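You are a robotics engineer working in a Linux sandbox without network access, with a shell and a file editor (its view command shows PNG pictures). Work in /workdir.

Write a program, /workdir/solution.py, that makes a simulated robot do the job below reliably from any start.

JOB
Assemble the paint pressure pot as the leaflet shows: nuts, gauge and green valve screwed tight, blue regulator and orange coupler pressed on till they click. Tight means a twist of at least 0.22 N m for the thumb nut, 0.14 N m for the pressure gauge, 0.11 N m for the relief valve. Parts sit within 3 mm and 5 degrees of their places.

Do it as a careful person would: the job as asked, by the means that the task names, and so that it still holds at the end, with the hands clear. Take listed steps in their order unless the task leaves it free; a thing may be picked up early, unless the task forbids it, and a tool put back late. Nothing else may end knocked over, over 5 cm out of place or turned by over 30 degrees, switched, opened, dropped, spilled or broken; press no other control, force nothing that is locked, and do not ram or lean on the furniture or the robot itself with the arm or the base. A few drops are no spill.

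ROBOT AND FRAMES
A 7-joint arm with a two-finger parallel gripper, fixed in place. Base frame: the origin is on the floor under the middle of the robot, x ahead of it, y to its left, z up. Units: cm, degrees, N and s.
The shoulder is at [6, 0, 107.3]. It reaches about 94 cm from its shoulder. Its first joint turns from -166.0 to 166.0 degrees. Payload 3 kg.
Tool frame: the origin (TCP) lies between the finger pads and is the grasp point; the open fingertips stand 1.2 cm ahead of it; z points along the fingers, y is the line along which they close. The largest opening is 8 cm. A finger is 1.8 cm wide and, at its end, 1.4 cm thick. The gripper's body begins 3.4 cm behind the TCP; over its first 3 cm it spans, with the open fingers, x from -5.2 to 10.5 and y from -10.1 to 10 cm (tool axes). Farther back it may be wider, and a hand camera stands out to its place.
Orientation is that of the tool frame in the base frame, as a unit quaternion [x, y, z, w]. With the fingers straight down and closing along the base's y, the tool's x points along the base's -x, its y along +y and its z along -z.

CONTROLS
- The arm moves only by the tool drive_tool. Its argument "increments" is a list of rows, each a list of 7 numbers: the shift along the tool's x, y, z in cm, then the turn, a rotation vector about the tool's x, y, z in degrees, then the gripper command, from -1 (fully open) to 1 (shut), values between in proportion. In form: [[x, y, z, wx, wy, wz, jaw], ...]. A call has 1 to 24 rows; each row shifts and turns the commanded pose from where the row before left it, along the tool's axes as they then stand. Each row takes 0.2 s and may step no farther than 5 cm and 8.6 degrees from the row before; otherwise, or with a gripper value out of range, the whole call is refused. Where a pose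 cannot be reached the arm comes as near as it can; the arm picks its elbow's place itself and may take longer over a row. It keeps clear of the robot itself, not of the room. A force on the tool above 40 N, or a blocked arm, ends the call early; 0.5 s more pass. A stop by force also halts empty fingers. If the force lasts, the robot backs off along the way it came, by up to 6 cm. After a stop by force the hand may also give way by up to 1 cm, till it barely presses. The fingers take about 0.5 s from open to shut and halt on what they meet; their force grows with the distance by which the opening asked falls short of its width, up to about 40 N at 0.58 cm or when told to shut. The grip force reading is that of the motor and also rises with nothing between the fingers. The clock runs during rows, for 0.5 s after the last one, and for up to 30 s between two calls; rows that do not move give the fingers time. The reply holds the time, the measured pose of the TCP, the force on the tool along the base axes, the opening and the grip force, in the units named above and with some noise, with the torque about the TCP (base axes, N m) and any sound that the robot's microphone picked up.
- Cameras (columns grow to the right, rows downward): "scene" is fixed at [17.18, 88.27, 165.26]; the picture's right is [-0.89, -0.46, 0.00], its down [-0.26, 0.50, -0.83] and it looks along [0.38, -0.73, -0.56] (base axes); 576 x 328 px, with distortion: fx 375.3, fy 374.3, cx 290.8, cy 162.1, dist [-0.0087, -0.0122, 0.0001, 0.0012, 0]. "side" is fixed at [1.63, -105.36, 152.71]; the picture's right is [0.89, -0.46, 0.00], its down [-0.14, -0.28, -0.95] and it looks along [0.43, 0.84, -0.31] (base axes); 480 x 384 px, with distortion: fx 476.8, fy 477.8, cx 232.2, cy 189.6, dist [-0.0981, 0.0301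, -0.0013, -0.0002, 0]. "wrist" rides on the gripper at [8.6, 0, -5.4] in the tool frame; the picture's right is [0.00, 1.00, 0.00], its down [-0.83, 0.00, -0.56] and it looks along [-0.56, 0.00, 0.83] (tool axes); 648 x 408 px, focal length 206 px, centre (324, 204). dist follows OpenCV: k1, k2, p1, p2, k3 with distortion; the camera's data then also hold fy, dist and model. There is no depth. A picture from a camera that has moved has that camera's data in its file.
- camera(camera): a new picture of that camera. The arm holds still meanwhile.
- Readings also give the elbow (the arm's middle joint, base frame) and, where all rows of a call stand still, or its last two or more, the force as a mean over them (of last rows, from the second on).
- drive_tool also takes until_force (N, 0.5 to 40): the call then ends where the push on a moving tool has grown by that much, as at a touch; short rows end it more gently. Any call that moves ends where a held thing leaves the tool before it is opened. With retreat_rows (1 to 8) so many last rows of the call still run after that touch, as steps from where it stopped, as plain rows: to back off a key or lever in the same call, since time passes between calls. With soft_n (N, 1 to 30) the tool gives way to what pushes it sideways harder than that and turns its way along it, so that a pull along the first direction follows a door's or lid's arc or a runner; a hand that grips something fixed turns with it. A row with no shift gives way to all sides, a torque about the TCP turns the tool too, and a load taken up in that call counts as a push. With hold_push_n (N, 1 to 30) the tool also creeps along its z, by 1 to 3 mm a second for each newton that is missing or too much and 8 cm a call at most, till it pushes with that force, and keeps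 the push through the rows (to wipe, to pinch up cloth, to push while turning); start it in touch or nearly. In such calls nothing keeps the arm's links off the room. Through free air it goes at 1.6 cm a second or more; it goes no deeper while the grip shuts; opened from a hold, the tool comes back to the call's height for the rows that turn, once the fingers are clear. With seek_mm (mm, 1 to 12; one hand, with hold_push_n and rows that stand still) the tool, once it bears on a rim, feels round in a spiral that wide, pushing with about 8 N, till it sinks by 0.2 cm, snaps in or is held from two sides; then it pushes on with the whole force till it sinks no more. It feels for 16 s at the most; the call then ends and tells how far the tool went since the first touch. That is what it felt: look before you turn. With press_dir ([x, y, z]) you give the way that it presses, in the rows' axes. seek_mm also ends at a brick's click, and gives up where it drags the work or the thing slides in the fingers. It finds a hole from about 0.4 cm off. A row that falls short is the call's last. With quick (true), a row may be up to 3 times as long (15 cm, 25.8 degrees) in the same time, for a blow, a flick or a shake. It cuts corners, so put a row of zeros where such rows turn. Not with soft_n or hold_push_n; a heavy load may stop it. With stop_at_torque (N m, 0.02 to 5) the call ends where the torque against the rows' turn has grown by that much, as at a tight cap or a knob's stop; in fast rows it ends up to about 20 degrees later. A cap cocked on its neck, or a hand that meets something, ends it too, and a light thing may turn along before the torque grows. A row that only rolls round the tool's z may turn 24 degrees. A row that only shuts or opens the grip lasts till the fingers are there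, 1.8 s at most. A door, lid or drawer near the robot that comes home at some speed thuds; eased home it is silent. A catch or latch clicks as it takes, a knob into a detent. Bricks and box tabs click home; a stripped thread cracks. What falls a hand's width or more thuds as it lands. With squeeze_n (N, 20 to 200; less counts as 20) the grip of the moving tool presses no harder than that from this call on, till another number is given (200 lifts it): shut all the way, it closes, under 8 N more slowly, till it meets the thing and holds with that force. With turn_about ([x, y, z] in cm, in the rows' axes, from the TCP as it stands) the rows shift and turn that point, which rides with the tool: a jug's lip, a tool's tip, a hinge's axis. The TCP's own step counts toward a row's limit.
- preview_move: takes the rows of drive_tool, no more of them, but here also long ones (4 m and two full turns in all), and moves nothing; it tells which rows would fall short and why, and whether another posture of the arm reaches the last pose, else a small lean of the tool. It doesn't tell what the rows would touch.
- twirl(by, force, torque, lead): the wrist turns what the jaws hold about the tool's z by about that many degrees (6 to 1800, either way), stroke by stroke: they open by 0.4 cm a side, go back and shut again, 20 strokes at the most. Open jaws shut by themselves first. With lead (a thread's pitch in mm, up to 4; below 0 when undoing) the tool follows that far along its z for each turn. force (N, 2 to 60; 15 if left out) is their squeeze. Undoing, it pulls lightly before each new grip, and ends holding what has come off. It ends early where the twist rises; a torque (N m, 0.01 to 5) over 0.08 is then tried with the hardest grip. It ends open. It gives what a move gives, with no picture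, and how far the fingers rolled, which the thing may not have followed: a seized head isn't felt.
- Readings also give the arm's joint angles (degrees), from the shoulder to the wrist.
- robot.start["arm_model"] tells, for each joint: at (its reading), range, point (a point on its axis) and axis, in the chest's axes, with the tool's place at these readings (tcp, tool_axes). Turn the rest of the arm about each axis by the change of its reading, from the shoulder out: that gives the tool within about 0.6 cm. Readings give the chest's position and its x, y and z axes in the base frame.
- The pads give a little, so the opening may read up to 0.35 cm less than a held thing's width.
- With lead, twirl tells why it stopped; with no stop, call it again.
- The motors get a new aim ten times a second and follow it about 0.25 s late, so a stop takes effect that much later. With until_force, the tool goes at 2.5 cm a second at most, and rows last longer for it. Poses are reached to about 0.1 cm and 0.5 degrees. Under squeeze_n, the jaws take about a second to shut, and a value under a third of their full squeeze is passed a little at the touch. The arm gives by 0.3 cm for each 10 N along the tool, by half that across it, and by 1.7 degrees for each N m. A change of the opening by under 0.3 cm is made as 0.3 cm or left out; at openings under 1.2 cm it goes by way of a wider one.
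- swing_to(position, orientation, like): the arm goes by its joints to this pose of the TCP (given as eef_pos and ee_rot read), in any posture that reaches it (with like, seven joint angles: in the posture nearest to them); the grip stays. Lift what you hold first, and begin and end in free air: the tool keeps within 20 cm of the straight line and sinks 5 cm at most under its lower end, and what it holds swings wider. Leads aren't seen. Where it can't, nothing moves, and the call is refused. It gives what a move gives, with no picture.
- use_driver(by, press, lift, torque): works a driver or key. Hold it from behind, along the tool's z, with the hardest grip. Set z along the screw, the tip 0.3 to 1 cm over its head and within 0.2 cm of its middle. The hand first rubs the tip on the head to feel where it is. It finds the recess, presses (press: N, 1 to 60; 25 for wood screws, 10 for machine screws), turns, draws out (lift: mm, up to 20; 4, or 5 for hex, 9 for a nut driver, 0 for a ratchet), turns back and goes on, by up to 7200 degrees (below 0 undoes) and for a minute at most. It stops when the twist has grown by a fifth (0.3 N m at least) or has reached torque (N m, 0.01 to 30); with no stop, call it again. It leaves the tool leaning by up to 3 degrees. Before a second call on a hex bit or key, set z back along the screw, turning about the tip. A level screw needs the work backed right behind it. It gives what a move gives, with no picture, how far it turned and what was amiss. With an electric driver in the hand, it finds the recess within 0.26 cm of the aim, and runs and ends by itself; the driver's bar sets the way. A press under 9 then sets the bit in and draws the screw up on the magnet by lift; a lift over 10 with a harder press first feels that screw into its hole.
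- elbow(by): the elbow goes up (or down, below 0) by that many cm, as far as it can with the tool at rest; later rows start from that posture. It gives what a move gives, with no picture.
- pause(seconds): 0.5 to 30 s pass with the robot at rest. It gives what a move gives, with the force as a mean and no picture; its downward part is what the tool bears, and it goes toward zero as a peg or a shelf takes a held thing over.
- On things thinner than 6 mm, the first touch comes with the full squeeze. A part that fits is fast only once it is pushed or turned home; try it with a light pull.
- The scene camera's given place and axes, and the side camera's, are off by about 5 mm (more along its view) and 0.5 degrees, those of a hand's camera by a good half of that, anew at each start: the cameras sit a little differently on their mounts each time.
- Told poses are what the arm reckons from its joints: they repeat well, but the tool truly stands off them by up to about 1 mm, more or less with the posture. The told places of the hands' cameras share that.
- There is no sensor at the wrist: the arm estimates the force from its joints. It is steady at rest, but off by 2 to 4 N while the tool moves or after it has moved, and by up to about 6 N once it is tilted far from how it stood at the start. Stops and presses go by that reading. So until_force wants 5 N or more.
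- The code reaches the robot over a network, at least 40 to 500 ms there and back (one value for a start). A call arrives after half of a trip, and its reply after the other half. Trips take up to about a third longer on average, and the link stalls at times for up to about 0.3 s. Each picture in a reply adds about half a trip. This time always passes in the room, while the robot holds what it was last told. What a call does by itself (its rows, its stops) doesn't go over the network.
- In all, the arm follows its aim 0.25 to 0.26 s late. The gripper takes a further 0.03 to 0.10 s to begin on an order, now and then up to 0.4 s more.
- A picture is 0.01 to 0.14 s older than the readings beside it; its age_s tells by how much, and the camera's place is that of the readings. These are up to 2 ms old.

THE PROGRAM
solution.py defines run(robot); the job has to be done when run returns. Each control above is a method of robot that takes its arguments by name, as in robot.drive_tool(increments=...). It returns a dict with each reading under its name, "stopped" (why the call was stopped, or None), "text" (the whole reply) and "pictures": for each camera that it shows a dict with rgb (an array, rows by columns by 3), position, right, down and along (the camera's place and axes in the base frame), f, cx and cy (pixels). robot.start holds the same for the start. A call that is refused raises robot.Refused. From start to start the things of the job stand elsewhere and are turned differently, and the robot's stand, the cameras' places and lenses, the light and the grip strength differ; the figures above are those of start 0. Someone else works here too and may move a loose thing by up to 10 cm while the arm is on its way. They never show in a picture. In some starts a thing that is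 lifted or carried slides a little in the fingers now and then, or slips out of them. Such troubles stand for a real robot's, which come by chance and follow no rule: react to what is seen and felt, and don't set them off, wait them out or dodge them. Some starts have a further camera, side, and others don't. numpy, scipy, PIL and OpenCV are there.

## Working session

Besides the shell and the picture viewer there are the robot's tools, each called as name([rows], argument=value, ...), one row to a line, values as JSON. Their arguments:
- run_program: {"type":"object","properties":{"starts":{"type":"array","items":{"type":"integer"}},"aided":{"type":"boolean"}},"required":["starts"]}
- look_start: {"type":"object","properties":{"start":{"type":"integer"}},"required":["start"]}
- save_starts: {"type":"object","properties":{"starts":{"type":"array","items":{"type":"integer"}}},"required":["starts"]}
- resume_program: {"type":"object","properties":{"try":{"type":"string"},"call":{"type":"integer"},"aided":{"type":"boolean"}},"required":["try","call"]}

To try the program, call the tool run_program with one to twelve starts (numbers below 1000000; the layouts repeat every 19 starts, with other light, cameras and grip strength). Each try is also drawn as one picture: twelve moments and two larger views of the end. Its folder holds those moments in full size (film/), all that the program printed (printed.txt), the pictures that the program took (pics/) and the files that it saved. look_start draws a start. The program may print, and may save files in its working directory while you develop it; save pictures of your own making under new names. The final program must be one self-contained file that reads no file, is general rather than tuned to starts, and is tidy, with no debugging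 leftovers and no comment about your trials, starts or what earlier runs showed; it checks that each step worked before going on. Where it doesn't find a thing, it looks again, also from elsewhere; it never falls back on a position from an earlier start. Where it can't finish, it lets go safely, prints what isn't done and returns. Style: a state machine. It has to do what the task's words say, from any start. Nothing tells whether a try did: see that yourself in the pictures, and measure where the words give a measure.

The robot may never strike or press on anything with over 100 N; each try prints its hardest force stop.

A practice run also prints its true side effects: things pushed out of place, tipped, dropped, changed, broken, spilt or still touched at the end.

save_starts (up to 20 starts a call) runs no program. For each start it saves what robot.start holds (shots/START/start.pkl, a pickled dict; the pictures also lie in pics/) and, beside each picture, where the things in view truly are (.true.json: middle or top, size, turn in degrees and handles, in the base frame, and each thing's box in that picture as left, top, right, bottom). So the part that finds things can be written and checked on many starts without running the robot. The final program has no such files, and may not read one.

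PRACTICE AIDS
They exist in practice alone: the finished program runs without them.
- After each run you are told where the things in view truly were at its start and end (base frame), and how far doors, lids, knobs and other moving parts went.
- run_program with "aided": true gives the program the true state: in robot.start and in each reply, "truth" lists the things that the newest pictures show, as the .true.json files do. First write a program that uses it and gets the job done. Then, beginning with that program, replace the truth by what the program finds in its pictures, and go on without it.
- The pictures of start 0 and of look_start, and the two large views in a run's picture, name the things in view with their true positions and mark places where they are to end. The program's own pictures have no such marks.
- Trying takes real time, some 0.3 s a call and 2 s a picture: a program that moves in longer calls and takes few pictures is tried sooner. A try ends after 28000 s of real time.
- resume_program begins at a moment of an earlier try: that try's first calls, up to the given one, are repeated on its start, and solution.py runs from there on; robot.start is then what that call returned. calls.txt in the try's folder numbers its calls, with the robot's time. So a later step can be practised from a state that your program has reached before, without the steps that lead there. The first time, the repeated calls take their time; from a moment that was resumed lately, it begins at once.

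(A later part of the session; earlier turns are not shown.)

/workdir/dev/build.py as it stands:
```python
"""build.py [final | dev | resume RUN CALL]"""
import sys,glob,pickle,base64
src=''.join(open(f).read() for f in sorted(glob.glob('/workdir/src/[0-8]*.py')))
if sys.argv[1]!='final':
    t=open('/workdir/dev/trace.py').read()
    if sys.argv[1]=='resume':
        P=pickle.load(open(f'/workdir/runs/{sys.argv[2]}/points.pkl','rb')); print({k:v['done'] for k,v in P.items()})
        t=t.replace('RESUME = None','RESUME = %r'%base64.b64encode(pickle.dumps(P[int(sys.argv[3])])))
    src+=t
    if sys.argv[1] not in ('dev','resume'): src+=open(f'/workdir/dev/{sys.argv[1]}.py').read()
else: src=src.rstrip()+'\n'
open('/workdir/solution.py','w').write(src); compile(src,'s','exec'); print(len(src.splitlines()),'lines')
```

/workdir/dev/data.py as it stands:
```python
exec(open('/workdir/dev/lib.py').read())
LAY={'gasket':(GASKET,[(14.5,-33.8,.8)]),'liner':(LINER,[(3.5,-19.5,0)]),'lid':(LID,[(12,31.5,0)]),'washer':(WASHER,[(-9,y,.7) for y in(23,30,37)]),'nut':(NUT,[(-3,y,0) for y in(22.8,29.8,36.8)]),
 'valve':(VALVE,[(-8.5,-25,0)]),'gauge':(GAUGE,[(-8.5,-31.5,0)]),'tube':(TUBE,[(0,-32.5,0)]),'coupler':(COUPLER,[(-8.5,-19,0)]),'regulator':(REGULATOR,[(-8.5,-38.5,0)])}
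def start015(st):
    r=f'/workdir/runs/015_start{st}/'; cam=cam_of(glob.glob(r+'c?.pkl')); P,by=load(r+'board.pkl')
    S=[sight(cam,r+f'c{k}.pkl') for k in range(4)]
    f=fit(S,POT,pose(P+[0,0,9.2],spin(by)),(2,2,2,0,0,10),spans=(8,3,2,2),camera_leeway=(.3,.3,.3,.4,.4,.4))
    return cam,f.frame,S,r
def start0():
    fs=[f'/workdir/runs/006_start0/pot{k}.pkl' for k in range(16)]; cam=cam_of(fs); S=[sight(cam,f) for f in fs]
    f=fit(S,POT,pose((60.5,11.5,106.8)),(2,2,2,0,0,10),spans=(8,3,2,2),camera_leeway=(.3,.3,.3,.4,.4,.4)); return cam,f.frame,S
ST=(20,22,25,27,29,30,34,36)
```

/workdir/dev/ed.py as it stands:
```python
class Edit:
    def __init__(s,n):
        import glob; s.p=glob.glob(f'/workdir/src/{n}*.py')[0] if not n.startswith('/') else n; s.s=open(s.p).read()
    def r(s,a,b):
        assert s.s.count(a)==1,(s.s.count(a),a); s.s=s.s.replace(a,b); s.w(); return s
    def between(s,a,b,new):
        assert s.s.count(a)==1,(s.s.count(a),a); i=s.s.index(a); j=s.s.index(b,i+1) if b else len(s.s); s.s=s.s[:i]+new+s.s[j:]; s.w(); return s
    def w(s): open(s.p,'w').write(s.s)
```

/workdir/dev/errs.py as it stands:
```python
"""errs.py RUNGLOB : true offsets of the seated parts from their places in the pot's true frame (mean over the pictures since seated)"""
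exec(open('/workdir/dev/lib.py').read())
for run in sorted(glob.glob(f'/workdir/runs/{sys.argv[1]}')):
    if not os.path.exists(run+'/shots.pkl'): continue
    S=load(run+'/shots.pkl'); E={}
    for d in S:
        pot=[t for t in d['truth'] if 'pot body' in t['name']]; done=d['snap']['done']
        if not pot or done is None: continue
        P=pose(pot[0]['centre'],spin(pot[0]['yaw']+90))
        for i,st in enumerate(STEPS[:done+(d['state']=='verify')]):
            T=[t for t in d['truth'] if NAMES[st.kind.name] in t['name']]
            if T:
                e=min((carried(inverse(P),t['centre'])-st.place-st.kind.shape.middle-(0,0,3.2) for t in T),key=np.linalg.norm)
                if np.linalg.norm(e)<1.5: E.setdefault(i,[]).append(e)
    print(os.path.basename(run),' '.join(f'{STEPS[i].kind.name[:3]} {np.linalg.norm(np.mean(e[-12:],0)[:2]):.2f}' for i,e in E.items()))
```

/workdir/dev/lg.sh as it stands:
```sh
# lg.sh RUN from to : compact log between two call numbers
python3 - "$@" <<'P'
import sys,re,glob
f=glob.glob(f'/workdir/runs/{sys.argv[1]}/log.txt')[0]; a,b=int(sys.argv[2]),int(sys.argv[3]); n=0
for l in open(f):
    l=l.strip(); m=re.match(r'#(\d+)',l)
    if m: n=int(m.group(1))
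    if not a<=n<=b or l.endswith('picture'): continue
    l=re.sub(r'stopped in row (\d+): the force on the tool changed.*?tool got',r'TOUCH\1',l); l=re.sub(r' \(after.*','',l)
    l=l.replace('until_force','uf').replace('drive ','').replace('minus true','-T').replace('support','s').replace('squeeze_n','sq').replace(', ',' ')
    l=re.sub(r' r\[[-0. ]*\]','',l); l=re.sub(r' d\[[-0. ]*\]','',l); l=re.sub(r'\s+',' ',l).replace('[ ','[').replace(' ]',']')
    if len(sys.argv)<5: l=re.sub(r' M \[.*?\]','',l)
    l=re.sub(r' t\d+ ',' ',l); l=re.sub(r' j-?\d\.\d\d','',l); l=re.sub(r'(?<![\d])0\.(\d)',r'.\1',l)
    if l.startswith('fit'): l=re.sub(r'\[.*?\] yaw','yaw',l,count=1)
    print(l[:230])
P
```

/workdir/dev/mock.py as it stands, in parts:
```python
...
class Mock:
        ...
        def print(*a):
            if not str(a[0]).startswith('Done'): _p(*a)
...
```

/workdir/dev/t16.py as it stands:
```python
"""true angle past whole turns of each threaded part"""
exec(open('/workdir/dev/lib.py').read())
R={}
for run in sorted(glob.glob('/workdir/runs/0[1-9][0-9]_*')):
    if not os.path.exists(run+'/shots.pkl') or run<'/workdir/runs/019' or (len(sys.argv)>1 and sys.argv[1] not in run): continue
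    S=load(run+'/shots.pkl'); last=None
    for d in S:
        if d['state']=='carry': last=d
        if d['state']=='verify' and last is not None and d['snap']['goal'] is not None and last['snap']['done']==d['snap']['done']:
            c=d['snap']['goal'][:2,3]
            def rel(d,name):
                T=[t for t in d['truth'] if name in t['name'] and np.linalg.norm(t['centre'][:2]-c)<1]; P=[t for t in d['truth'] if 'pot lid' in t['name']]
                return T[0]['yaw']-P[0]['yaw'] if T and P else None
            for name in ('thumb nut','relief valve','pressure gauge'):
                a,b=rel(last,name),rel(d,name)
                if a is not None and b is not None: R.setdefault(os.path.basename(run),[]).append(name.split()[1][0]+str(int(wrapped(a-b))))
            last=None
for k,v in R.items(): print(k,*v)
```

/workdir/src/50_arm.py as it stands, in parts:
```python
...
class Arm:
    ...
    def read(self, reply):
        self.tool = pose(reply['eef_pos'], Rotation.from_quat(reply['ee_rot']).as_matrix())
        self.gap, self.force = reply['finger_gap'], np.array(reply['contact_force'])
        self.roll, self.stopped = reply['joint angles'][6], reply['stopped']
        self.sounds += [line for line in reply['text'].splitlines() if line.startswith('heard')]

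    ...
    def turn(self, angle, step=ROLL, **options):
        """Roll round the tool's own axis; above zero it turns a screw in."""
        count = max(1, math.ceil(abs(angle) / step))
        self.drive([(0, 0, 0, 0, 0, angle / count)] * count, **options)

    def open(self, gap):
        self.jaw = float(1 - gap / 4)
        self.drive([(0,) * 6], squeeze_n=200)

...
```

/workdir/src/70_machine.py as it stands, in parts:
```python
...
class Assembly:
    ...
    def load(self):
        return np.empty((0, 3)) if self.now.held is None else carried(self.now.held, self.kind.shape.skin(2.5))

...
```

```bash
cd /workdir && python3 - <<'P'
exec(open('/workdir/dev/ed.py').read())
e=Edit('70')
e.r("arm.turn(40, step=4, stop_at_torque=thread.torque + 0.12)","arm.turn(48, step=4, stop_at_torque=2 * thread.torque)")
e.r("arm.roll_range[1] - 60:","arm.roll_range[1] - 65:")
P
for r in runs/032_*; do echo $r $(grep -c "== recover" $r/log.txt) $(grep -c "== centre" $r/log.txt) $(grep -c "== search" $r/log.txt) $(grep -c "== examine" $r/log.txt) $(grep -c "== approach" $r/log.txt); grep "OFF" $r/log.txt | sed 's/.*OFF/   OFF/'; done; python3 dev/build.py dev
```

```text
runs/032_start171 0 0 0 0 14
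   OFF gasket [-0.04 -0.05] true [ 0.  -0.1]
   OFF liner [-0.03  0.07] true [0. 0.]
runs/032_start174 0 2 0 0 14
   OFF gasket [-0.11  0.01] true [-0.1  0.1]
   OFF gasket [ 0.05 -0.02] true [0.1 0.1]
   OFF liner [-0.14 -0.08] true [-0.1 -0.1]
   OFF liner [-0.07 -0.02] true [0. 0.]
runs/032_start175 0 2 0 0 14
   OFF gasket [-0.01 -0.04] true [0. 0.]
   OFF liner [ 0.03 -0.18] true [ 0.  -0.2]
   OFF liner [-0.23  0.06] true [-0.2  0. ]
   OFF liner [-0.06  0.03] true [0. 0.]
runs/032_start177 0 0 1 1 15
   OFF gasket [-0.04 -0.09] true [ 0.  -0.1]
   OFF liner [-0.05 -0.08] true [ 0.  -0.1]
runs/032_start178 0 1 0 0 14
   OFF gasket [0.01 0.  ] true [0.1 0. ]
   OFF liner [-0.1   0.08] true [-0.1  0. ]
   OFF liner [ 0.02 -0.03] true [0. 0.]
runs/032_start179 0 0 0 0 14
   OFF gasket [ 0.04 -0.07] true [0.1 0. ]
   OFF liner [-0.05 -0.06] true [ 0.  -0.1]
2064 lines
```

run_program(starts=[180,181,182,183,184,186,187,189], aided=true)

```text
start 180: the program ran to its end; ended at 1093 s after 495 calls; force stops 0; side effects: none; picture: runs/035_start180/film.png
truly, at the start (base frame, cm): lid gasket middle [65.3, 19.6, 98.7], turned -45.0 degrees; pot liner middle [47.4, 21.9, 102.3], turned -45.0 degrees; pot lid middle [17.3, 64.0, 99.9], turned -45.0 degrees; brass washer middle [-1.4, 53.0, 98.5], turned -45.0 degrees; brass washer middle [3.5, 48.1, 98.5], turned -45.0 degrees; brass washer middle [8.5, 43.1, 98.5], turned -45.0 degrees; pickup tube middle [54.1, 10.3, 104.8], turned -45.0 degrees; thumb nut middle [2.9, 57.2, 98.9], turned -45.0 degrees; thumb nut middle [7.9, 52.2, 98.9], turned -45.0 degrees; thumb nut middle [12.8, 47.3, 98.9], turned -45.0 degrees; pressure gauge middle [47.4, 5.0, 99.8], turned -45.0 degrees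; relief valve middle [42.8, 9.6, 99.6], turned -45.0 degrees; air regulator middle [52.3, 0.0, 100.2], turned -45.0 degrees; hose coupler middle [38.5, 13.8, 99.4], turned -45.0 degrees; brass knob middle [75.1, 8.9, 93.4], turned -45.0 degrees; pressure pot body middle [31.1, 33.2, 103.6], turned -45.0 degrees
truly, at the end (base frame, cm): lid gasket middle [31.3, 33.2, 107.1], turned -31.0 degrees; pot liner middle [31.3, 33.1, 103.9], turned -46.0 degrees; pot lid middle [31.4, 33.1, 109.7], turned -46.0 degrees; brass washer middle [37.1, 38.7, 108.4], turned -45.0 degrees; pickup tube middle [31.4, 33.0, 107.4], turned 0.0 degrees; thumb nut middle [33.4, 25.4, 109.9], turned 35.0 degrees; thumb nut middle [23.5, 35.5, 109.9], turned 68.0 degrees; thumb nut middle [37.2, 38.8, 109.9], turned 15.0 degrees; pressure gauge middle [30.2, 37.7, 112.2], turned 134.0 degrees; relief valve middle [28.0, 29.9, 112.0], turned -1.0 degrees; air regulator middle [35.9, 31.8, 112.7], turned -77.0 degrees; hose coupler middle [31.4, 33.0, 115.4], turned -46.0 degrees; brass knob middle [75.1, 8.9, 93.4], turned -45.0 degrees; pressure pot body middle [31.3, 33.1, 103.6], turned -46.0 degrees; brass knob middle [78.5, 12.3, 93.4], turned -45.0 degrees
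truly, parts that move: palm sander switch turns from 0 (shut) to 50 (open) degrees: -0 at the start, -0 to -0 on the way, -0 at the end
495 The pot is assembled.
calls 495 t 1093 cpu 35

start 181: the program ran to its end; ended at 1129 s after 521 calls; force stops 0; side effects: none; picture: runs/035_start181/film.png
truly, at the start (base frame, cm): lid gasket middle [60.0, -22.3, 98.7], turned -90.0 degrees; pot liner middle [49.0, -8.0, 102.3], turned -90.0 degrees; pot lid middle [57.5, 43.0, 99.9], turned -90.0 degrees; brass washer middle [36.5, 48.5, 98.5], turned -90.0 degrees; brass washer middle [36.5, 41.5, 98.5], turned -90.0 degrees; brass washer middle [36.5, 34.5, 98.5], turned -90.0 degrees; pickup tube middle [45.5, -21.0, 104.8], turned -90.0 degrees; thumb nut middle [42.5, 48.3, 98.9], turned -90.0 degrees; thumb nut middle [42.5, 41.3, 98.9], turned -90.0 degrees; thumb nut middle [42.5, 34.3, 98.9], turned -90.0 degrees; pressure gauge middle [37.0, -20.0, 99.8], turned -90.0 degrees; relief valve middle [37.0, -13.5, 99.6], turned -90.0 degrees; air regulator middle [37.0, -27.0, 100.2], turned -90.0 degrees; hose coupler middle [37.0, -7.5, 99.4], turned -90.0 degrees; pressure pot body middle [45.5, 11.5, 103.6], turned -90.0 degrees
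truly, at the end (base frame, cm): lid gasket middle [45.0, 11.7, 107.1], turned -79.0 degrees; pot liner middle [45.0, 11.6, 103.9], turned -94.0 degrees; pot lid middle [45.0, 11.7, 109.7], turned -93.0 degrees; brass washer middle [40.5, 4.9, 108.4], turned -48.0 degrees; brass washer middle [41.5, 19.0, 108.4], turned -139.0 degrees; brass washer middle [53.0, 11.2, 108.4], turned -94.0 degrees; pickup tube middle [45.0, 11.7, 107.4], turned -94.0 degrees; thumb nut middle [40.4, 4.8, 109.9], turned -99.0 degrees; thumb nut middle [41.3, 18.8, 109.9], turned -117.0 degrees; thumb nut middle [53.2, 11.0, 109.9], turned -24.0 degrees; pressure gauge middle [47.5, 15.6, 112.2], turned -78.0 degrees; relief valve middle [40.3, 11.9, 112.0], turned -33.0 degrees; air regulator middle [47.1, 7.5, 112.7], turned -127.0 degrees; hose coupler middle [45.0, 11.7, 115.4], turned -93.0 degrees; pressure pot body middle [45.0, 11.7, 103.6], turned -94.0 degrees
truly, parts that move: palm sander switch turns from 0 (shut) to 50 (open) degrees: -0 at the start, -0 to -0 on the way, -0 at the end
521 The pot is assembled.
calls 521 t 1129 cpu 37

start 182: the program ran to its end; ended at 1026 s after 529 calls; force stops 0; side effects: none; picture: runs/035_start182/film.png
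truly, at the start (base frame, cm): lid gasket middle [72.3, 19.6, 98.7], turned -45.0 degrees; pot liner middle [54.4, 21.9, 102.3], turned -45.0 degrees; pot lid middle [24.4, 64.0, 99.9], turned -45.0 degrees; brass washer middle [5.7, 53.0, 98.5], turned -45.0 degrees; brass washer middle [10.6, 48.1, 98.5], turned -45.0 degrees; brass washer middle [15.6, 43.1, 98.5], turned -45.0 degrees; pickup tube middle [61.2, 10.3, 104.8], turned -45.0 degrees; thumb nut middle [10.0, 57.2, 98.9], turned -45.0 degrees; thumb nut middle [15.0, 52.2, 98.9], turned -45.0 degrees; thumb nut middle [19.9, 47.3, 98.9], turned -45.0 degrees; pressure gauge middle [54.4, 4.9, 99.8], turned -45.0 degrees; relief valve middle [49.9, 9.5, 99.6], turned -45.0 degrees; air regulator middle [59.4, 0.0, 100.2], turned -45.0 degrees; hose coupler middle [45.6, 13.8, 99.4], turned -45.0 degrees; pressure pot body middle [38.2, 33.2, 103.6], turned -45.0 degrees; leaflet middle [54.6, 49.6, 115.4], turned -45.0 degrees
truly, at the end (base frame, cm): lid gasket middle [38.3, 33.1, 107.1], turned -29.0 degrees; pot liner middle [38.3, 33.1, 103.9], turned -44.0 degrees; pot lid middle [38.4, 33.3, 109.7], turned -44.0 degrees; brass washer middle [40.5, 25.5, 108.4], turned 0.0 degrees; brass washer middle [30.5, 35.2, 108.4], turned -90.0 degrees; brass washer middle [43.9, 39.0, 108.4], turned -44.0 degrees; pickup tube middle [38.3, 33.3, 107.4], turned -44.0 degrees; thumb nut middle [40.6, 25.3, 109.9], turned -42.0 degrees; thumb nut middle [30.4, 35.4, 109.9], turned 102.0 degrees; thumb nut middle [44.1, 39.0, 109.9], turned 0.0 degrees; pressure gauge middle [37.1, 37.8, 112.2], turned 46.0 degrees; relief valve middle [35.1, 29.9, 112.0], turned 136.0 degrees; air regulator middle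 [42.9, 32.1, 112.7], turned -40.0 degrees; hose coupler middle [38.3, 33.3, 115.4], turned -45.0 degrees; pressure pot body middle [38.3, 33.2, 103.6], turned -44.0 degrees; leaflet middle [54.6, 49.6, 115.4], turned -45.0 degrees
truly, parts that move: palm sander switch turns from 0 (shut) to 50 (open) degrees: -0 at the start, -0 to -0 on the way, -0 at the end
529 The pot is assembled.
calls 529 t 1026 cpu 36

start 183: the program ran to its end; ended at 1110 s after 529 calls; force stops 0; side effects: none; picture: runs/035_start183/film.png
truly, at the start (base frame, cm): lid gasket middle [75.9, 30.2, 98.7], turned -45.0 degrees; pot liner middle [58.0, 32.5, 102.3], turned -45.0 degrees; pot lid middle [27.9, 74.6, 99.9], turned -45.0 degrees; brass washer middle [9.2, 63.6, 98.5], turned -45.0 degrees; brass washer middle [14.1, 58.7, 98.5], turned -45.0 degrees; brass washer middle [19.1, 53.7, 98.5], turned -45.0 degrees; pickup tube middle [64.7, 20.9, 104.8], turned -45.0 degrees; thumb nut middle [13.5, 67.8, 98.9], turned -45.0 degrees; thumb nut middle [18.5, 62.8, 98.9], turned -45.0 degrees; thumb nut middle [23.4, 57.9, 98.9], turned -45.0 degrees; pressure gauge middle [58.0, 15.6, 99.8], turned -45.0 degrees; relief valve middle [53.4, 20.2, 99.6], turned -45.0 degrees; air regulator middle [62.9, 10.6, 100.2], turned -45.0 degrees; hose coupler middle [49.1, 24.4, 99.4], turned -45.0 degrees; pressure pot body middle [41.7, 43.8, 103.6], turned -45.0 degrees
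truly, at the end (base frame, cm): lid gasket middle [41.7, 43.8, 107.1], turned -17.0 degrees; pot liner middle [41.6, 43.8, 103.9], turned -45.0 degrees; pot lid middle [41.7, 43.9, 109.7], turned -44.0 degrees; brass washer middle [43.8, 36.1, 108.4], turned 1.0 degrees; brass washer middle [33.9, 46.0, 108.4], turned -90.0 degrees; brass washer middle [47.3, 49.6, 108.4], turned -44.0 degrees; pickup tube middle [41.7, 43.8, 107.4], turned -43.0 degrees; thumb nut middle [43.9, 36.1, 109.9], turned 39.0 degrees; thumb nut middle [33.8, 46.1, 109.9], turned 102.0 degrees; thumb nut middle [47.6, 49.6, 109.9], turned 15.0 degrees; pressure gauge middle [40.4, 48.4, 112.2], turned 61.0 degrees; relief valve middle [38.4, 40.5, 112.0], turned 151.0 degrees; air regulator middle [46.2, 42.7, 112.7], turned -56.0 degrees; hose coupler middle [41.7, 43.8, 115.4], turned -44.0 degrees; pressure pot body middle [41.7, 43.9, 103.6], turned -45.0 degrees
truly, parts that move: palm sander switch turns from 0 (shut) to 50 (open) degrees: -0 at the start, -0 to -0 on the way, -0 at the end
529 The pot is assembled.
calls 529 t 1110 cpu 35

start 184: the program ran to its end; ended at 1039 s after 562 calls; force stops 0; side effects: none; picture: runs/035_start184/film.png
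truly, at the start (base frame, cm): lid gasket middle [65.3, 19.6, 98.7], turned -45.0 degrees; pot liner middle [47.4, 21.9, 102.3], turned -45.0 degrees; pot lid middle [17.3, 64.0, 99.9], turned -45.0 degrees; brass washer middle [-1.4, 53.0, 98.5], turned -45.0 degrees; brass washer middle [3.5, 48.1, 98.5], turned -45.0 degrees; brass washer middle [8.5, 43.1, 98.5], turned -45.0 degrees; pickup tube middle [54.1, 10.3, 104.8], turned -45.0 degrees; thumb nut middle [2.9, 57.2, 98.9], turned -45.0 degrees; thumb nut middle [7.9, 52.2, 98.9], turned -45.0 degrees; thumb nut middle [12.8, 47.3, 98.9], turned -45.0 degrees; pressure gauge middle [47.4, 4.9, 99.8], turned -45.0 degrees; relief valve middle [42.8, 9.5, 99.6], turned -45.0 degrees; air regulator middle [52.3, 0.0, 100.2], turned -45.0 degrees; hose coupler middle [38.5, 13.8, 99.4], turned -45.0 degrees; pressure pot body middle [31.1, 33.2, 103.6], turned -45.0 degrees; leaflet middle [47.5, 49.6, 115.4], turned -45.0 degrees
truly, at the end (base frame, cm): lid gasket middle [31.1, 33.2, 107.1], turned -33.0 degrees; pot liner middle [31.2, 33.2, 103.9], turned -47.0 degrees; pot lid middle [31.1, 33.2, 109.7], turned -45.0 degrees; brass washer middle [33.0, 25.4, 108.4], turned -1.0 degrees; brass washer middle [23.2, 35.5, 108.4], turned -98.0 degrees; brass washer middle [36.8, 38.9, 108.4], turned -46.0 degrees; pickup tube middle [31.1, 33.2, 107.4], turned 101.0 degrees; thumb nut middle [32.9, 25.3, 109.9], turned -148.0 degrees; thumb nut middle [23.3, 35.6, 109.9], turned 68.0 degrees; thumb nut middle [37.0, 38.9, 109.9], turned 11.0 degrees; pressure gauge middle [29.9, 37.8, 112.2], turned 59.0 degrees; relief valve middle [27.7, 29.9, 112.0], turned -10.0 degrees; air regulator middle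 [35.6, 32.0, 112.7], turned -79.0 degrees; hose coupler middle [31.1, 33.2, 115.4], turned -46.0 degrees; pressure pot body middle [31.1, 33.2, 103.6], turned -46.0 degrees; leaflet middle [47.5, 49.6, 115.4], turned -45.0 degrees
truly, parts that move: palm sander switch turns from 0 (shut) to 50 (open) degrees: -0 at the start, -0 to -0 on the way, -0 at the end
457 GRASP: the tube did not come up with the hand
475 GRASP: the tube did not come up with the hand
562 The pot is assembled.
calls 562 t 1039 cpu 39

start 186: the program ran to its end; ended at 1038 s after 499 calls; force stops 0; side effects: none; picture: runs/035_start186/film.png
truly, at the start (base frame, cm): lid gasket middle [79.4, 33.7, 98.7], turned -45.0 degrees; pot liner middle [61.5, 36.1, 102.3], turned -45.0 degrees; pot lid middle [31.5, 78.1, 99.9], turned -45.0 degrees; brass washer middle [12.7, 67.2, 98.5], turned -45.0 degrees; brass washer middle [17.7, 62.2, 98.5], turned -45.0 degrees; brass washer middle [22.6, 57.3, 98.5], turned -45.0 degrees; pickup tube middle [68.2, 24.4, 104.8], turned -45.0 degrees; thumb nut middle [17.1, 71.3, 98.9], turned -45.0 degrees; thumb nut middle [22.0, 66.4, 98.9], turned -45.0 degrees; thumb nut middle [27.0, 61.4, 98.9], turned -45.0 degrees; pressure gauge middle [61.5, 19.1, 99.8], turned -45.0 degrees; relief valve middle [56.9, 23.7, 99.6], turned -45.0 degrees; air regulator middle [66.5, 14.1, 100.2], turned -45.0 degrees; hose coupler middle [52.7, 27.9, 99.4], turned -45.0 degrees; pressure pot body middle [45.3, 47.4, 103.6], turned -45.0 degrees; pressure pot work board middle [52.0, 54.1, 97.0], turned -45.0 degrees
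truly, at the end (base frame, cm): lid gasket middle [45.6, 47.6, 107.1], turned -66.0 degrees; pot liner middle [45.5, 47.6, 103.9], turned -50.0 degrees; pot lid middle [45.6, 47.7, 109.7], turned -49.0 degrees; brass washer middle [47.1, 39.8, 108.4], turned -12.0 degrees; brass washer middle [37.9, 50.3, 108.4], turned -95.0 degrees; brass washer middle [51.7, 52.9, 108.4], turned -44.0 degrees; pickup tube middle [45.6, 47.7, 107.4], turned -48.0 degrees; thumb nut middle [47.1, 39.9, 109.9], turned 75.0 degrees; thumb nut middle [37.9, 50.5, 109.9], turned 93.0 degrees; thumb nut middle [51.8, 53.0, 109.9], turned 9.0 degrees; pressure gauge middle [44.7, 52.3, 112.2], turned 57.0 degrees; relief valve middle [42.0, 44.6, 112.0], turned 161.0 degrees; air regulator middle [50.0, 46.2, 112.7], turned -79.0 degrees; hose coupler middle [45.6, 47.7, 115.4], turned -50.0 degrees; pressure pot body middle [45.5, 47.7, 103.6], turned -49.0 degrees; pressure pot work board middle [52.0, 54.1, 97.0], turned -45.0 degrees
truly, parts that move: palm sander switch turns from 0 (shut) to 50 (open) degrees: -0 at the start, -0 to -0 on the way, -0 at the end
499 The pot is assembled.
calls 499 t 1038 cpu 35

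start 187: the program ran to its end; ended at 962 s after 503 calls; force stops 0; side effects: none; picture: runs/035_start187/film.png
truly, at the start (base frame, cm): lid gasket middle [72.3, 19.6, 98.7], turned -45.0 degrees; pot liner middle [54.4, 21.9, 102.3], turned -45.0 degrees; pot lid middle [24.4, 64.0, 99.9], turned -45.0 degrees; brass washer middle [5.7, 53.0, 98.5], turned -45.0 degrees; brass washer middle [10.6, 48.1, 98.5], turned -45.0 degrees; brass washer middle [15.6, 43.1, 98.5], turned -45.0 degrees; pickup tube middle [61.2, 10.3, 104.8], turned -45.0 degrees; thumb nut middle [10.0, 57.2, 98.9], turned -45.0 degrees; thumb nut middle [15.0, 52.2, 98.9], turned -45.0 degrees; thumb nut middle [19.9, 47.3, 98.9], turned -45.0 degrees; pressure gauge middle [54.4, 4.9, 99.8], turned -45.0 degrees; relief valve middle [49.9, 9.5, 99.6], turned -45.0 degrees; air regulator middle [59.4, 0.0, 100.2], turned -45.0 degrees; hose coupler middle [45.6, 13.8, 99.4], turned -45.0 degrees; pressure pot body middle [38.2, 33.2, 103.6], turned -45.0 degrees
truly, at the end (base frame, cm): lid gasket middle [38.3, 33.2, 107.1], turned -30.0 degrees; pot liner middle [38.3, 33.2, 103.9], turned -44.0 degrees; pot lid middle [38.2, 33.2, 109.7], turned -44.0 degrees; brass washer middle [40.4, 25.4, 108.4], turned -19.0 degrees; brass washer middle [30.4, 35.2, 108.4], turned -89.0 degrees; brass washer middle [43.8, 39.1, 108.4], turned -44.0 degrees; pickup tube middle [38.2, 33.2, 107.4], turned -44.0 degrees; thumb nut middle [40.6, 25.4, 109.9], turned -8.0 degrees; thumb nut middle [30.5, 35.3, 109.9], turned 26.0 degrees; thumb nut middle [44.0, 39.1, 109.9], turned 17.0 degrees; pressure gauge middle [36.9, 37.7, 112.2], turned 122.0 degrees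; relief valve middle [35.0, 29.8, 112.0], turned -13.0 degrees; air regulator middle [42.8, 32.1, 112.7], turned -39.0 degrees; hose coupler middle [38.2, 33.2, 115.4], turned -43.0 degrees; pressure pot body middle [38.2, 33.2, 103.6], turned -44.0 degrees
truly, parts that move: palm sander switch turns from 0 (shut) to 50 (open) degrees: -0 at the start, -0 to -0 on the way, -0 at the end
503 The pot is assembled.
calls 503 t 962 cpu 35

start 189: the program ran to its end; ended at 942 s after 493 calls; force stops 0; side effects: none; picture: runs/035_start189/film.png
truly, at the start (base frame, cm): lid gasket middle [72.3, 19.6, 98.7], turned -45.0 degrees; pot liner middle [54.4, 21.9, 102.3], turned -45.0 degrees; pot lid middle [24.4, 64.0, 99.9], turned -45.0 degrees; brass washer middle [5.7, 53.0, 98.5], turned -45.0 degrees; brass washer middle [10.6, 48.1, 98.5], turned -45.0 degrees; brass washer middle [15.6, 43.1, 98.5], turned -45.0 degrees; pickup tube middle [61.2, 10.3, 104.8], turned -45.0 degrees; thumb nut middle [10.0, 57.2, 98.9], turned -45.0 degrees; thumb nut middle [15.0, 52.2, 98.9], turned -45.0 degrees; thumb nut middle [19.9, 47.3, 98.9], turned -45.0 degrees; pressure gauge middle [54.4, 4.9, 99.8], turned -45.0 degrees; relief valve middle [49.9, 9.5, 99.6], turned -45.0 degrees; air regulator middle [59.4, 0.0, 100.2], turned -45.0 degrees; hose coupler middle [45.6, 13.8, 99.4], turned -45.0 degrees; pressure pot body middle [38.2, 33.2, 103.6], turned -45.0 degrees; leaflet middle [54.6, 49.6, 115.4], turned -45.0 degrees
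truly, at the end (base frame, cm): lid gasket middle [38.2, 33.2, 107.1], turned -28.0 degrees; pot liner middle [38.3, 33.1, 103.9], turned -45.0 degrees; pot lid middle [38.1, 33.2, 109.7], turned -45.0 degrees; brass washer middle [40.3, 25.4, 108.4], turned 0.0 degrees; brass washer middle [30.4, 35.3, 108.4], turned -91.0 degrees; brass washer middle [43.9, 38.9, 108.4], turned -45.0 degrees; pickup tube middle [38.1, 33.1, 107.4], turned -16.0 degrees; thumb nut middle [40.5, 25.4, 109.9], turned -7.0 degrees; thumb nut middle [30.5, 35.4, 109.9], turned 22.0 degrees; thumb nut middle [44.1, 39.0, 109.9], turned 8.0 degrees; pressure gauge middle [37.0, 37.7, 112.2], turned 122.0 degrees; relief valve middle [34.8, 29.9, 112.0], turned 136.0 degrees; air regulator middle [42.7, 32.0, 112.7], turned -91.0 degrees; hose coupler middle [38.1, 33.1, 115.4], turned -45.0 degrees; pressure pot body middle [38.2, 33.2, 103.6], turned -45.0 degrees; leaflet middle [54.6, 49.6, 115.4], turned -45.0 degrees
truly, parts that move: palm sander switch turns from 0 (shut) to 50 (open) degrees: -0 at the start, -0 to -0 on the way, -0 at the end
493 The pot is assembled.
calls 493 t 942 cpu 35
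```

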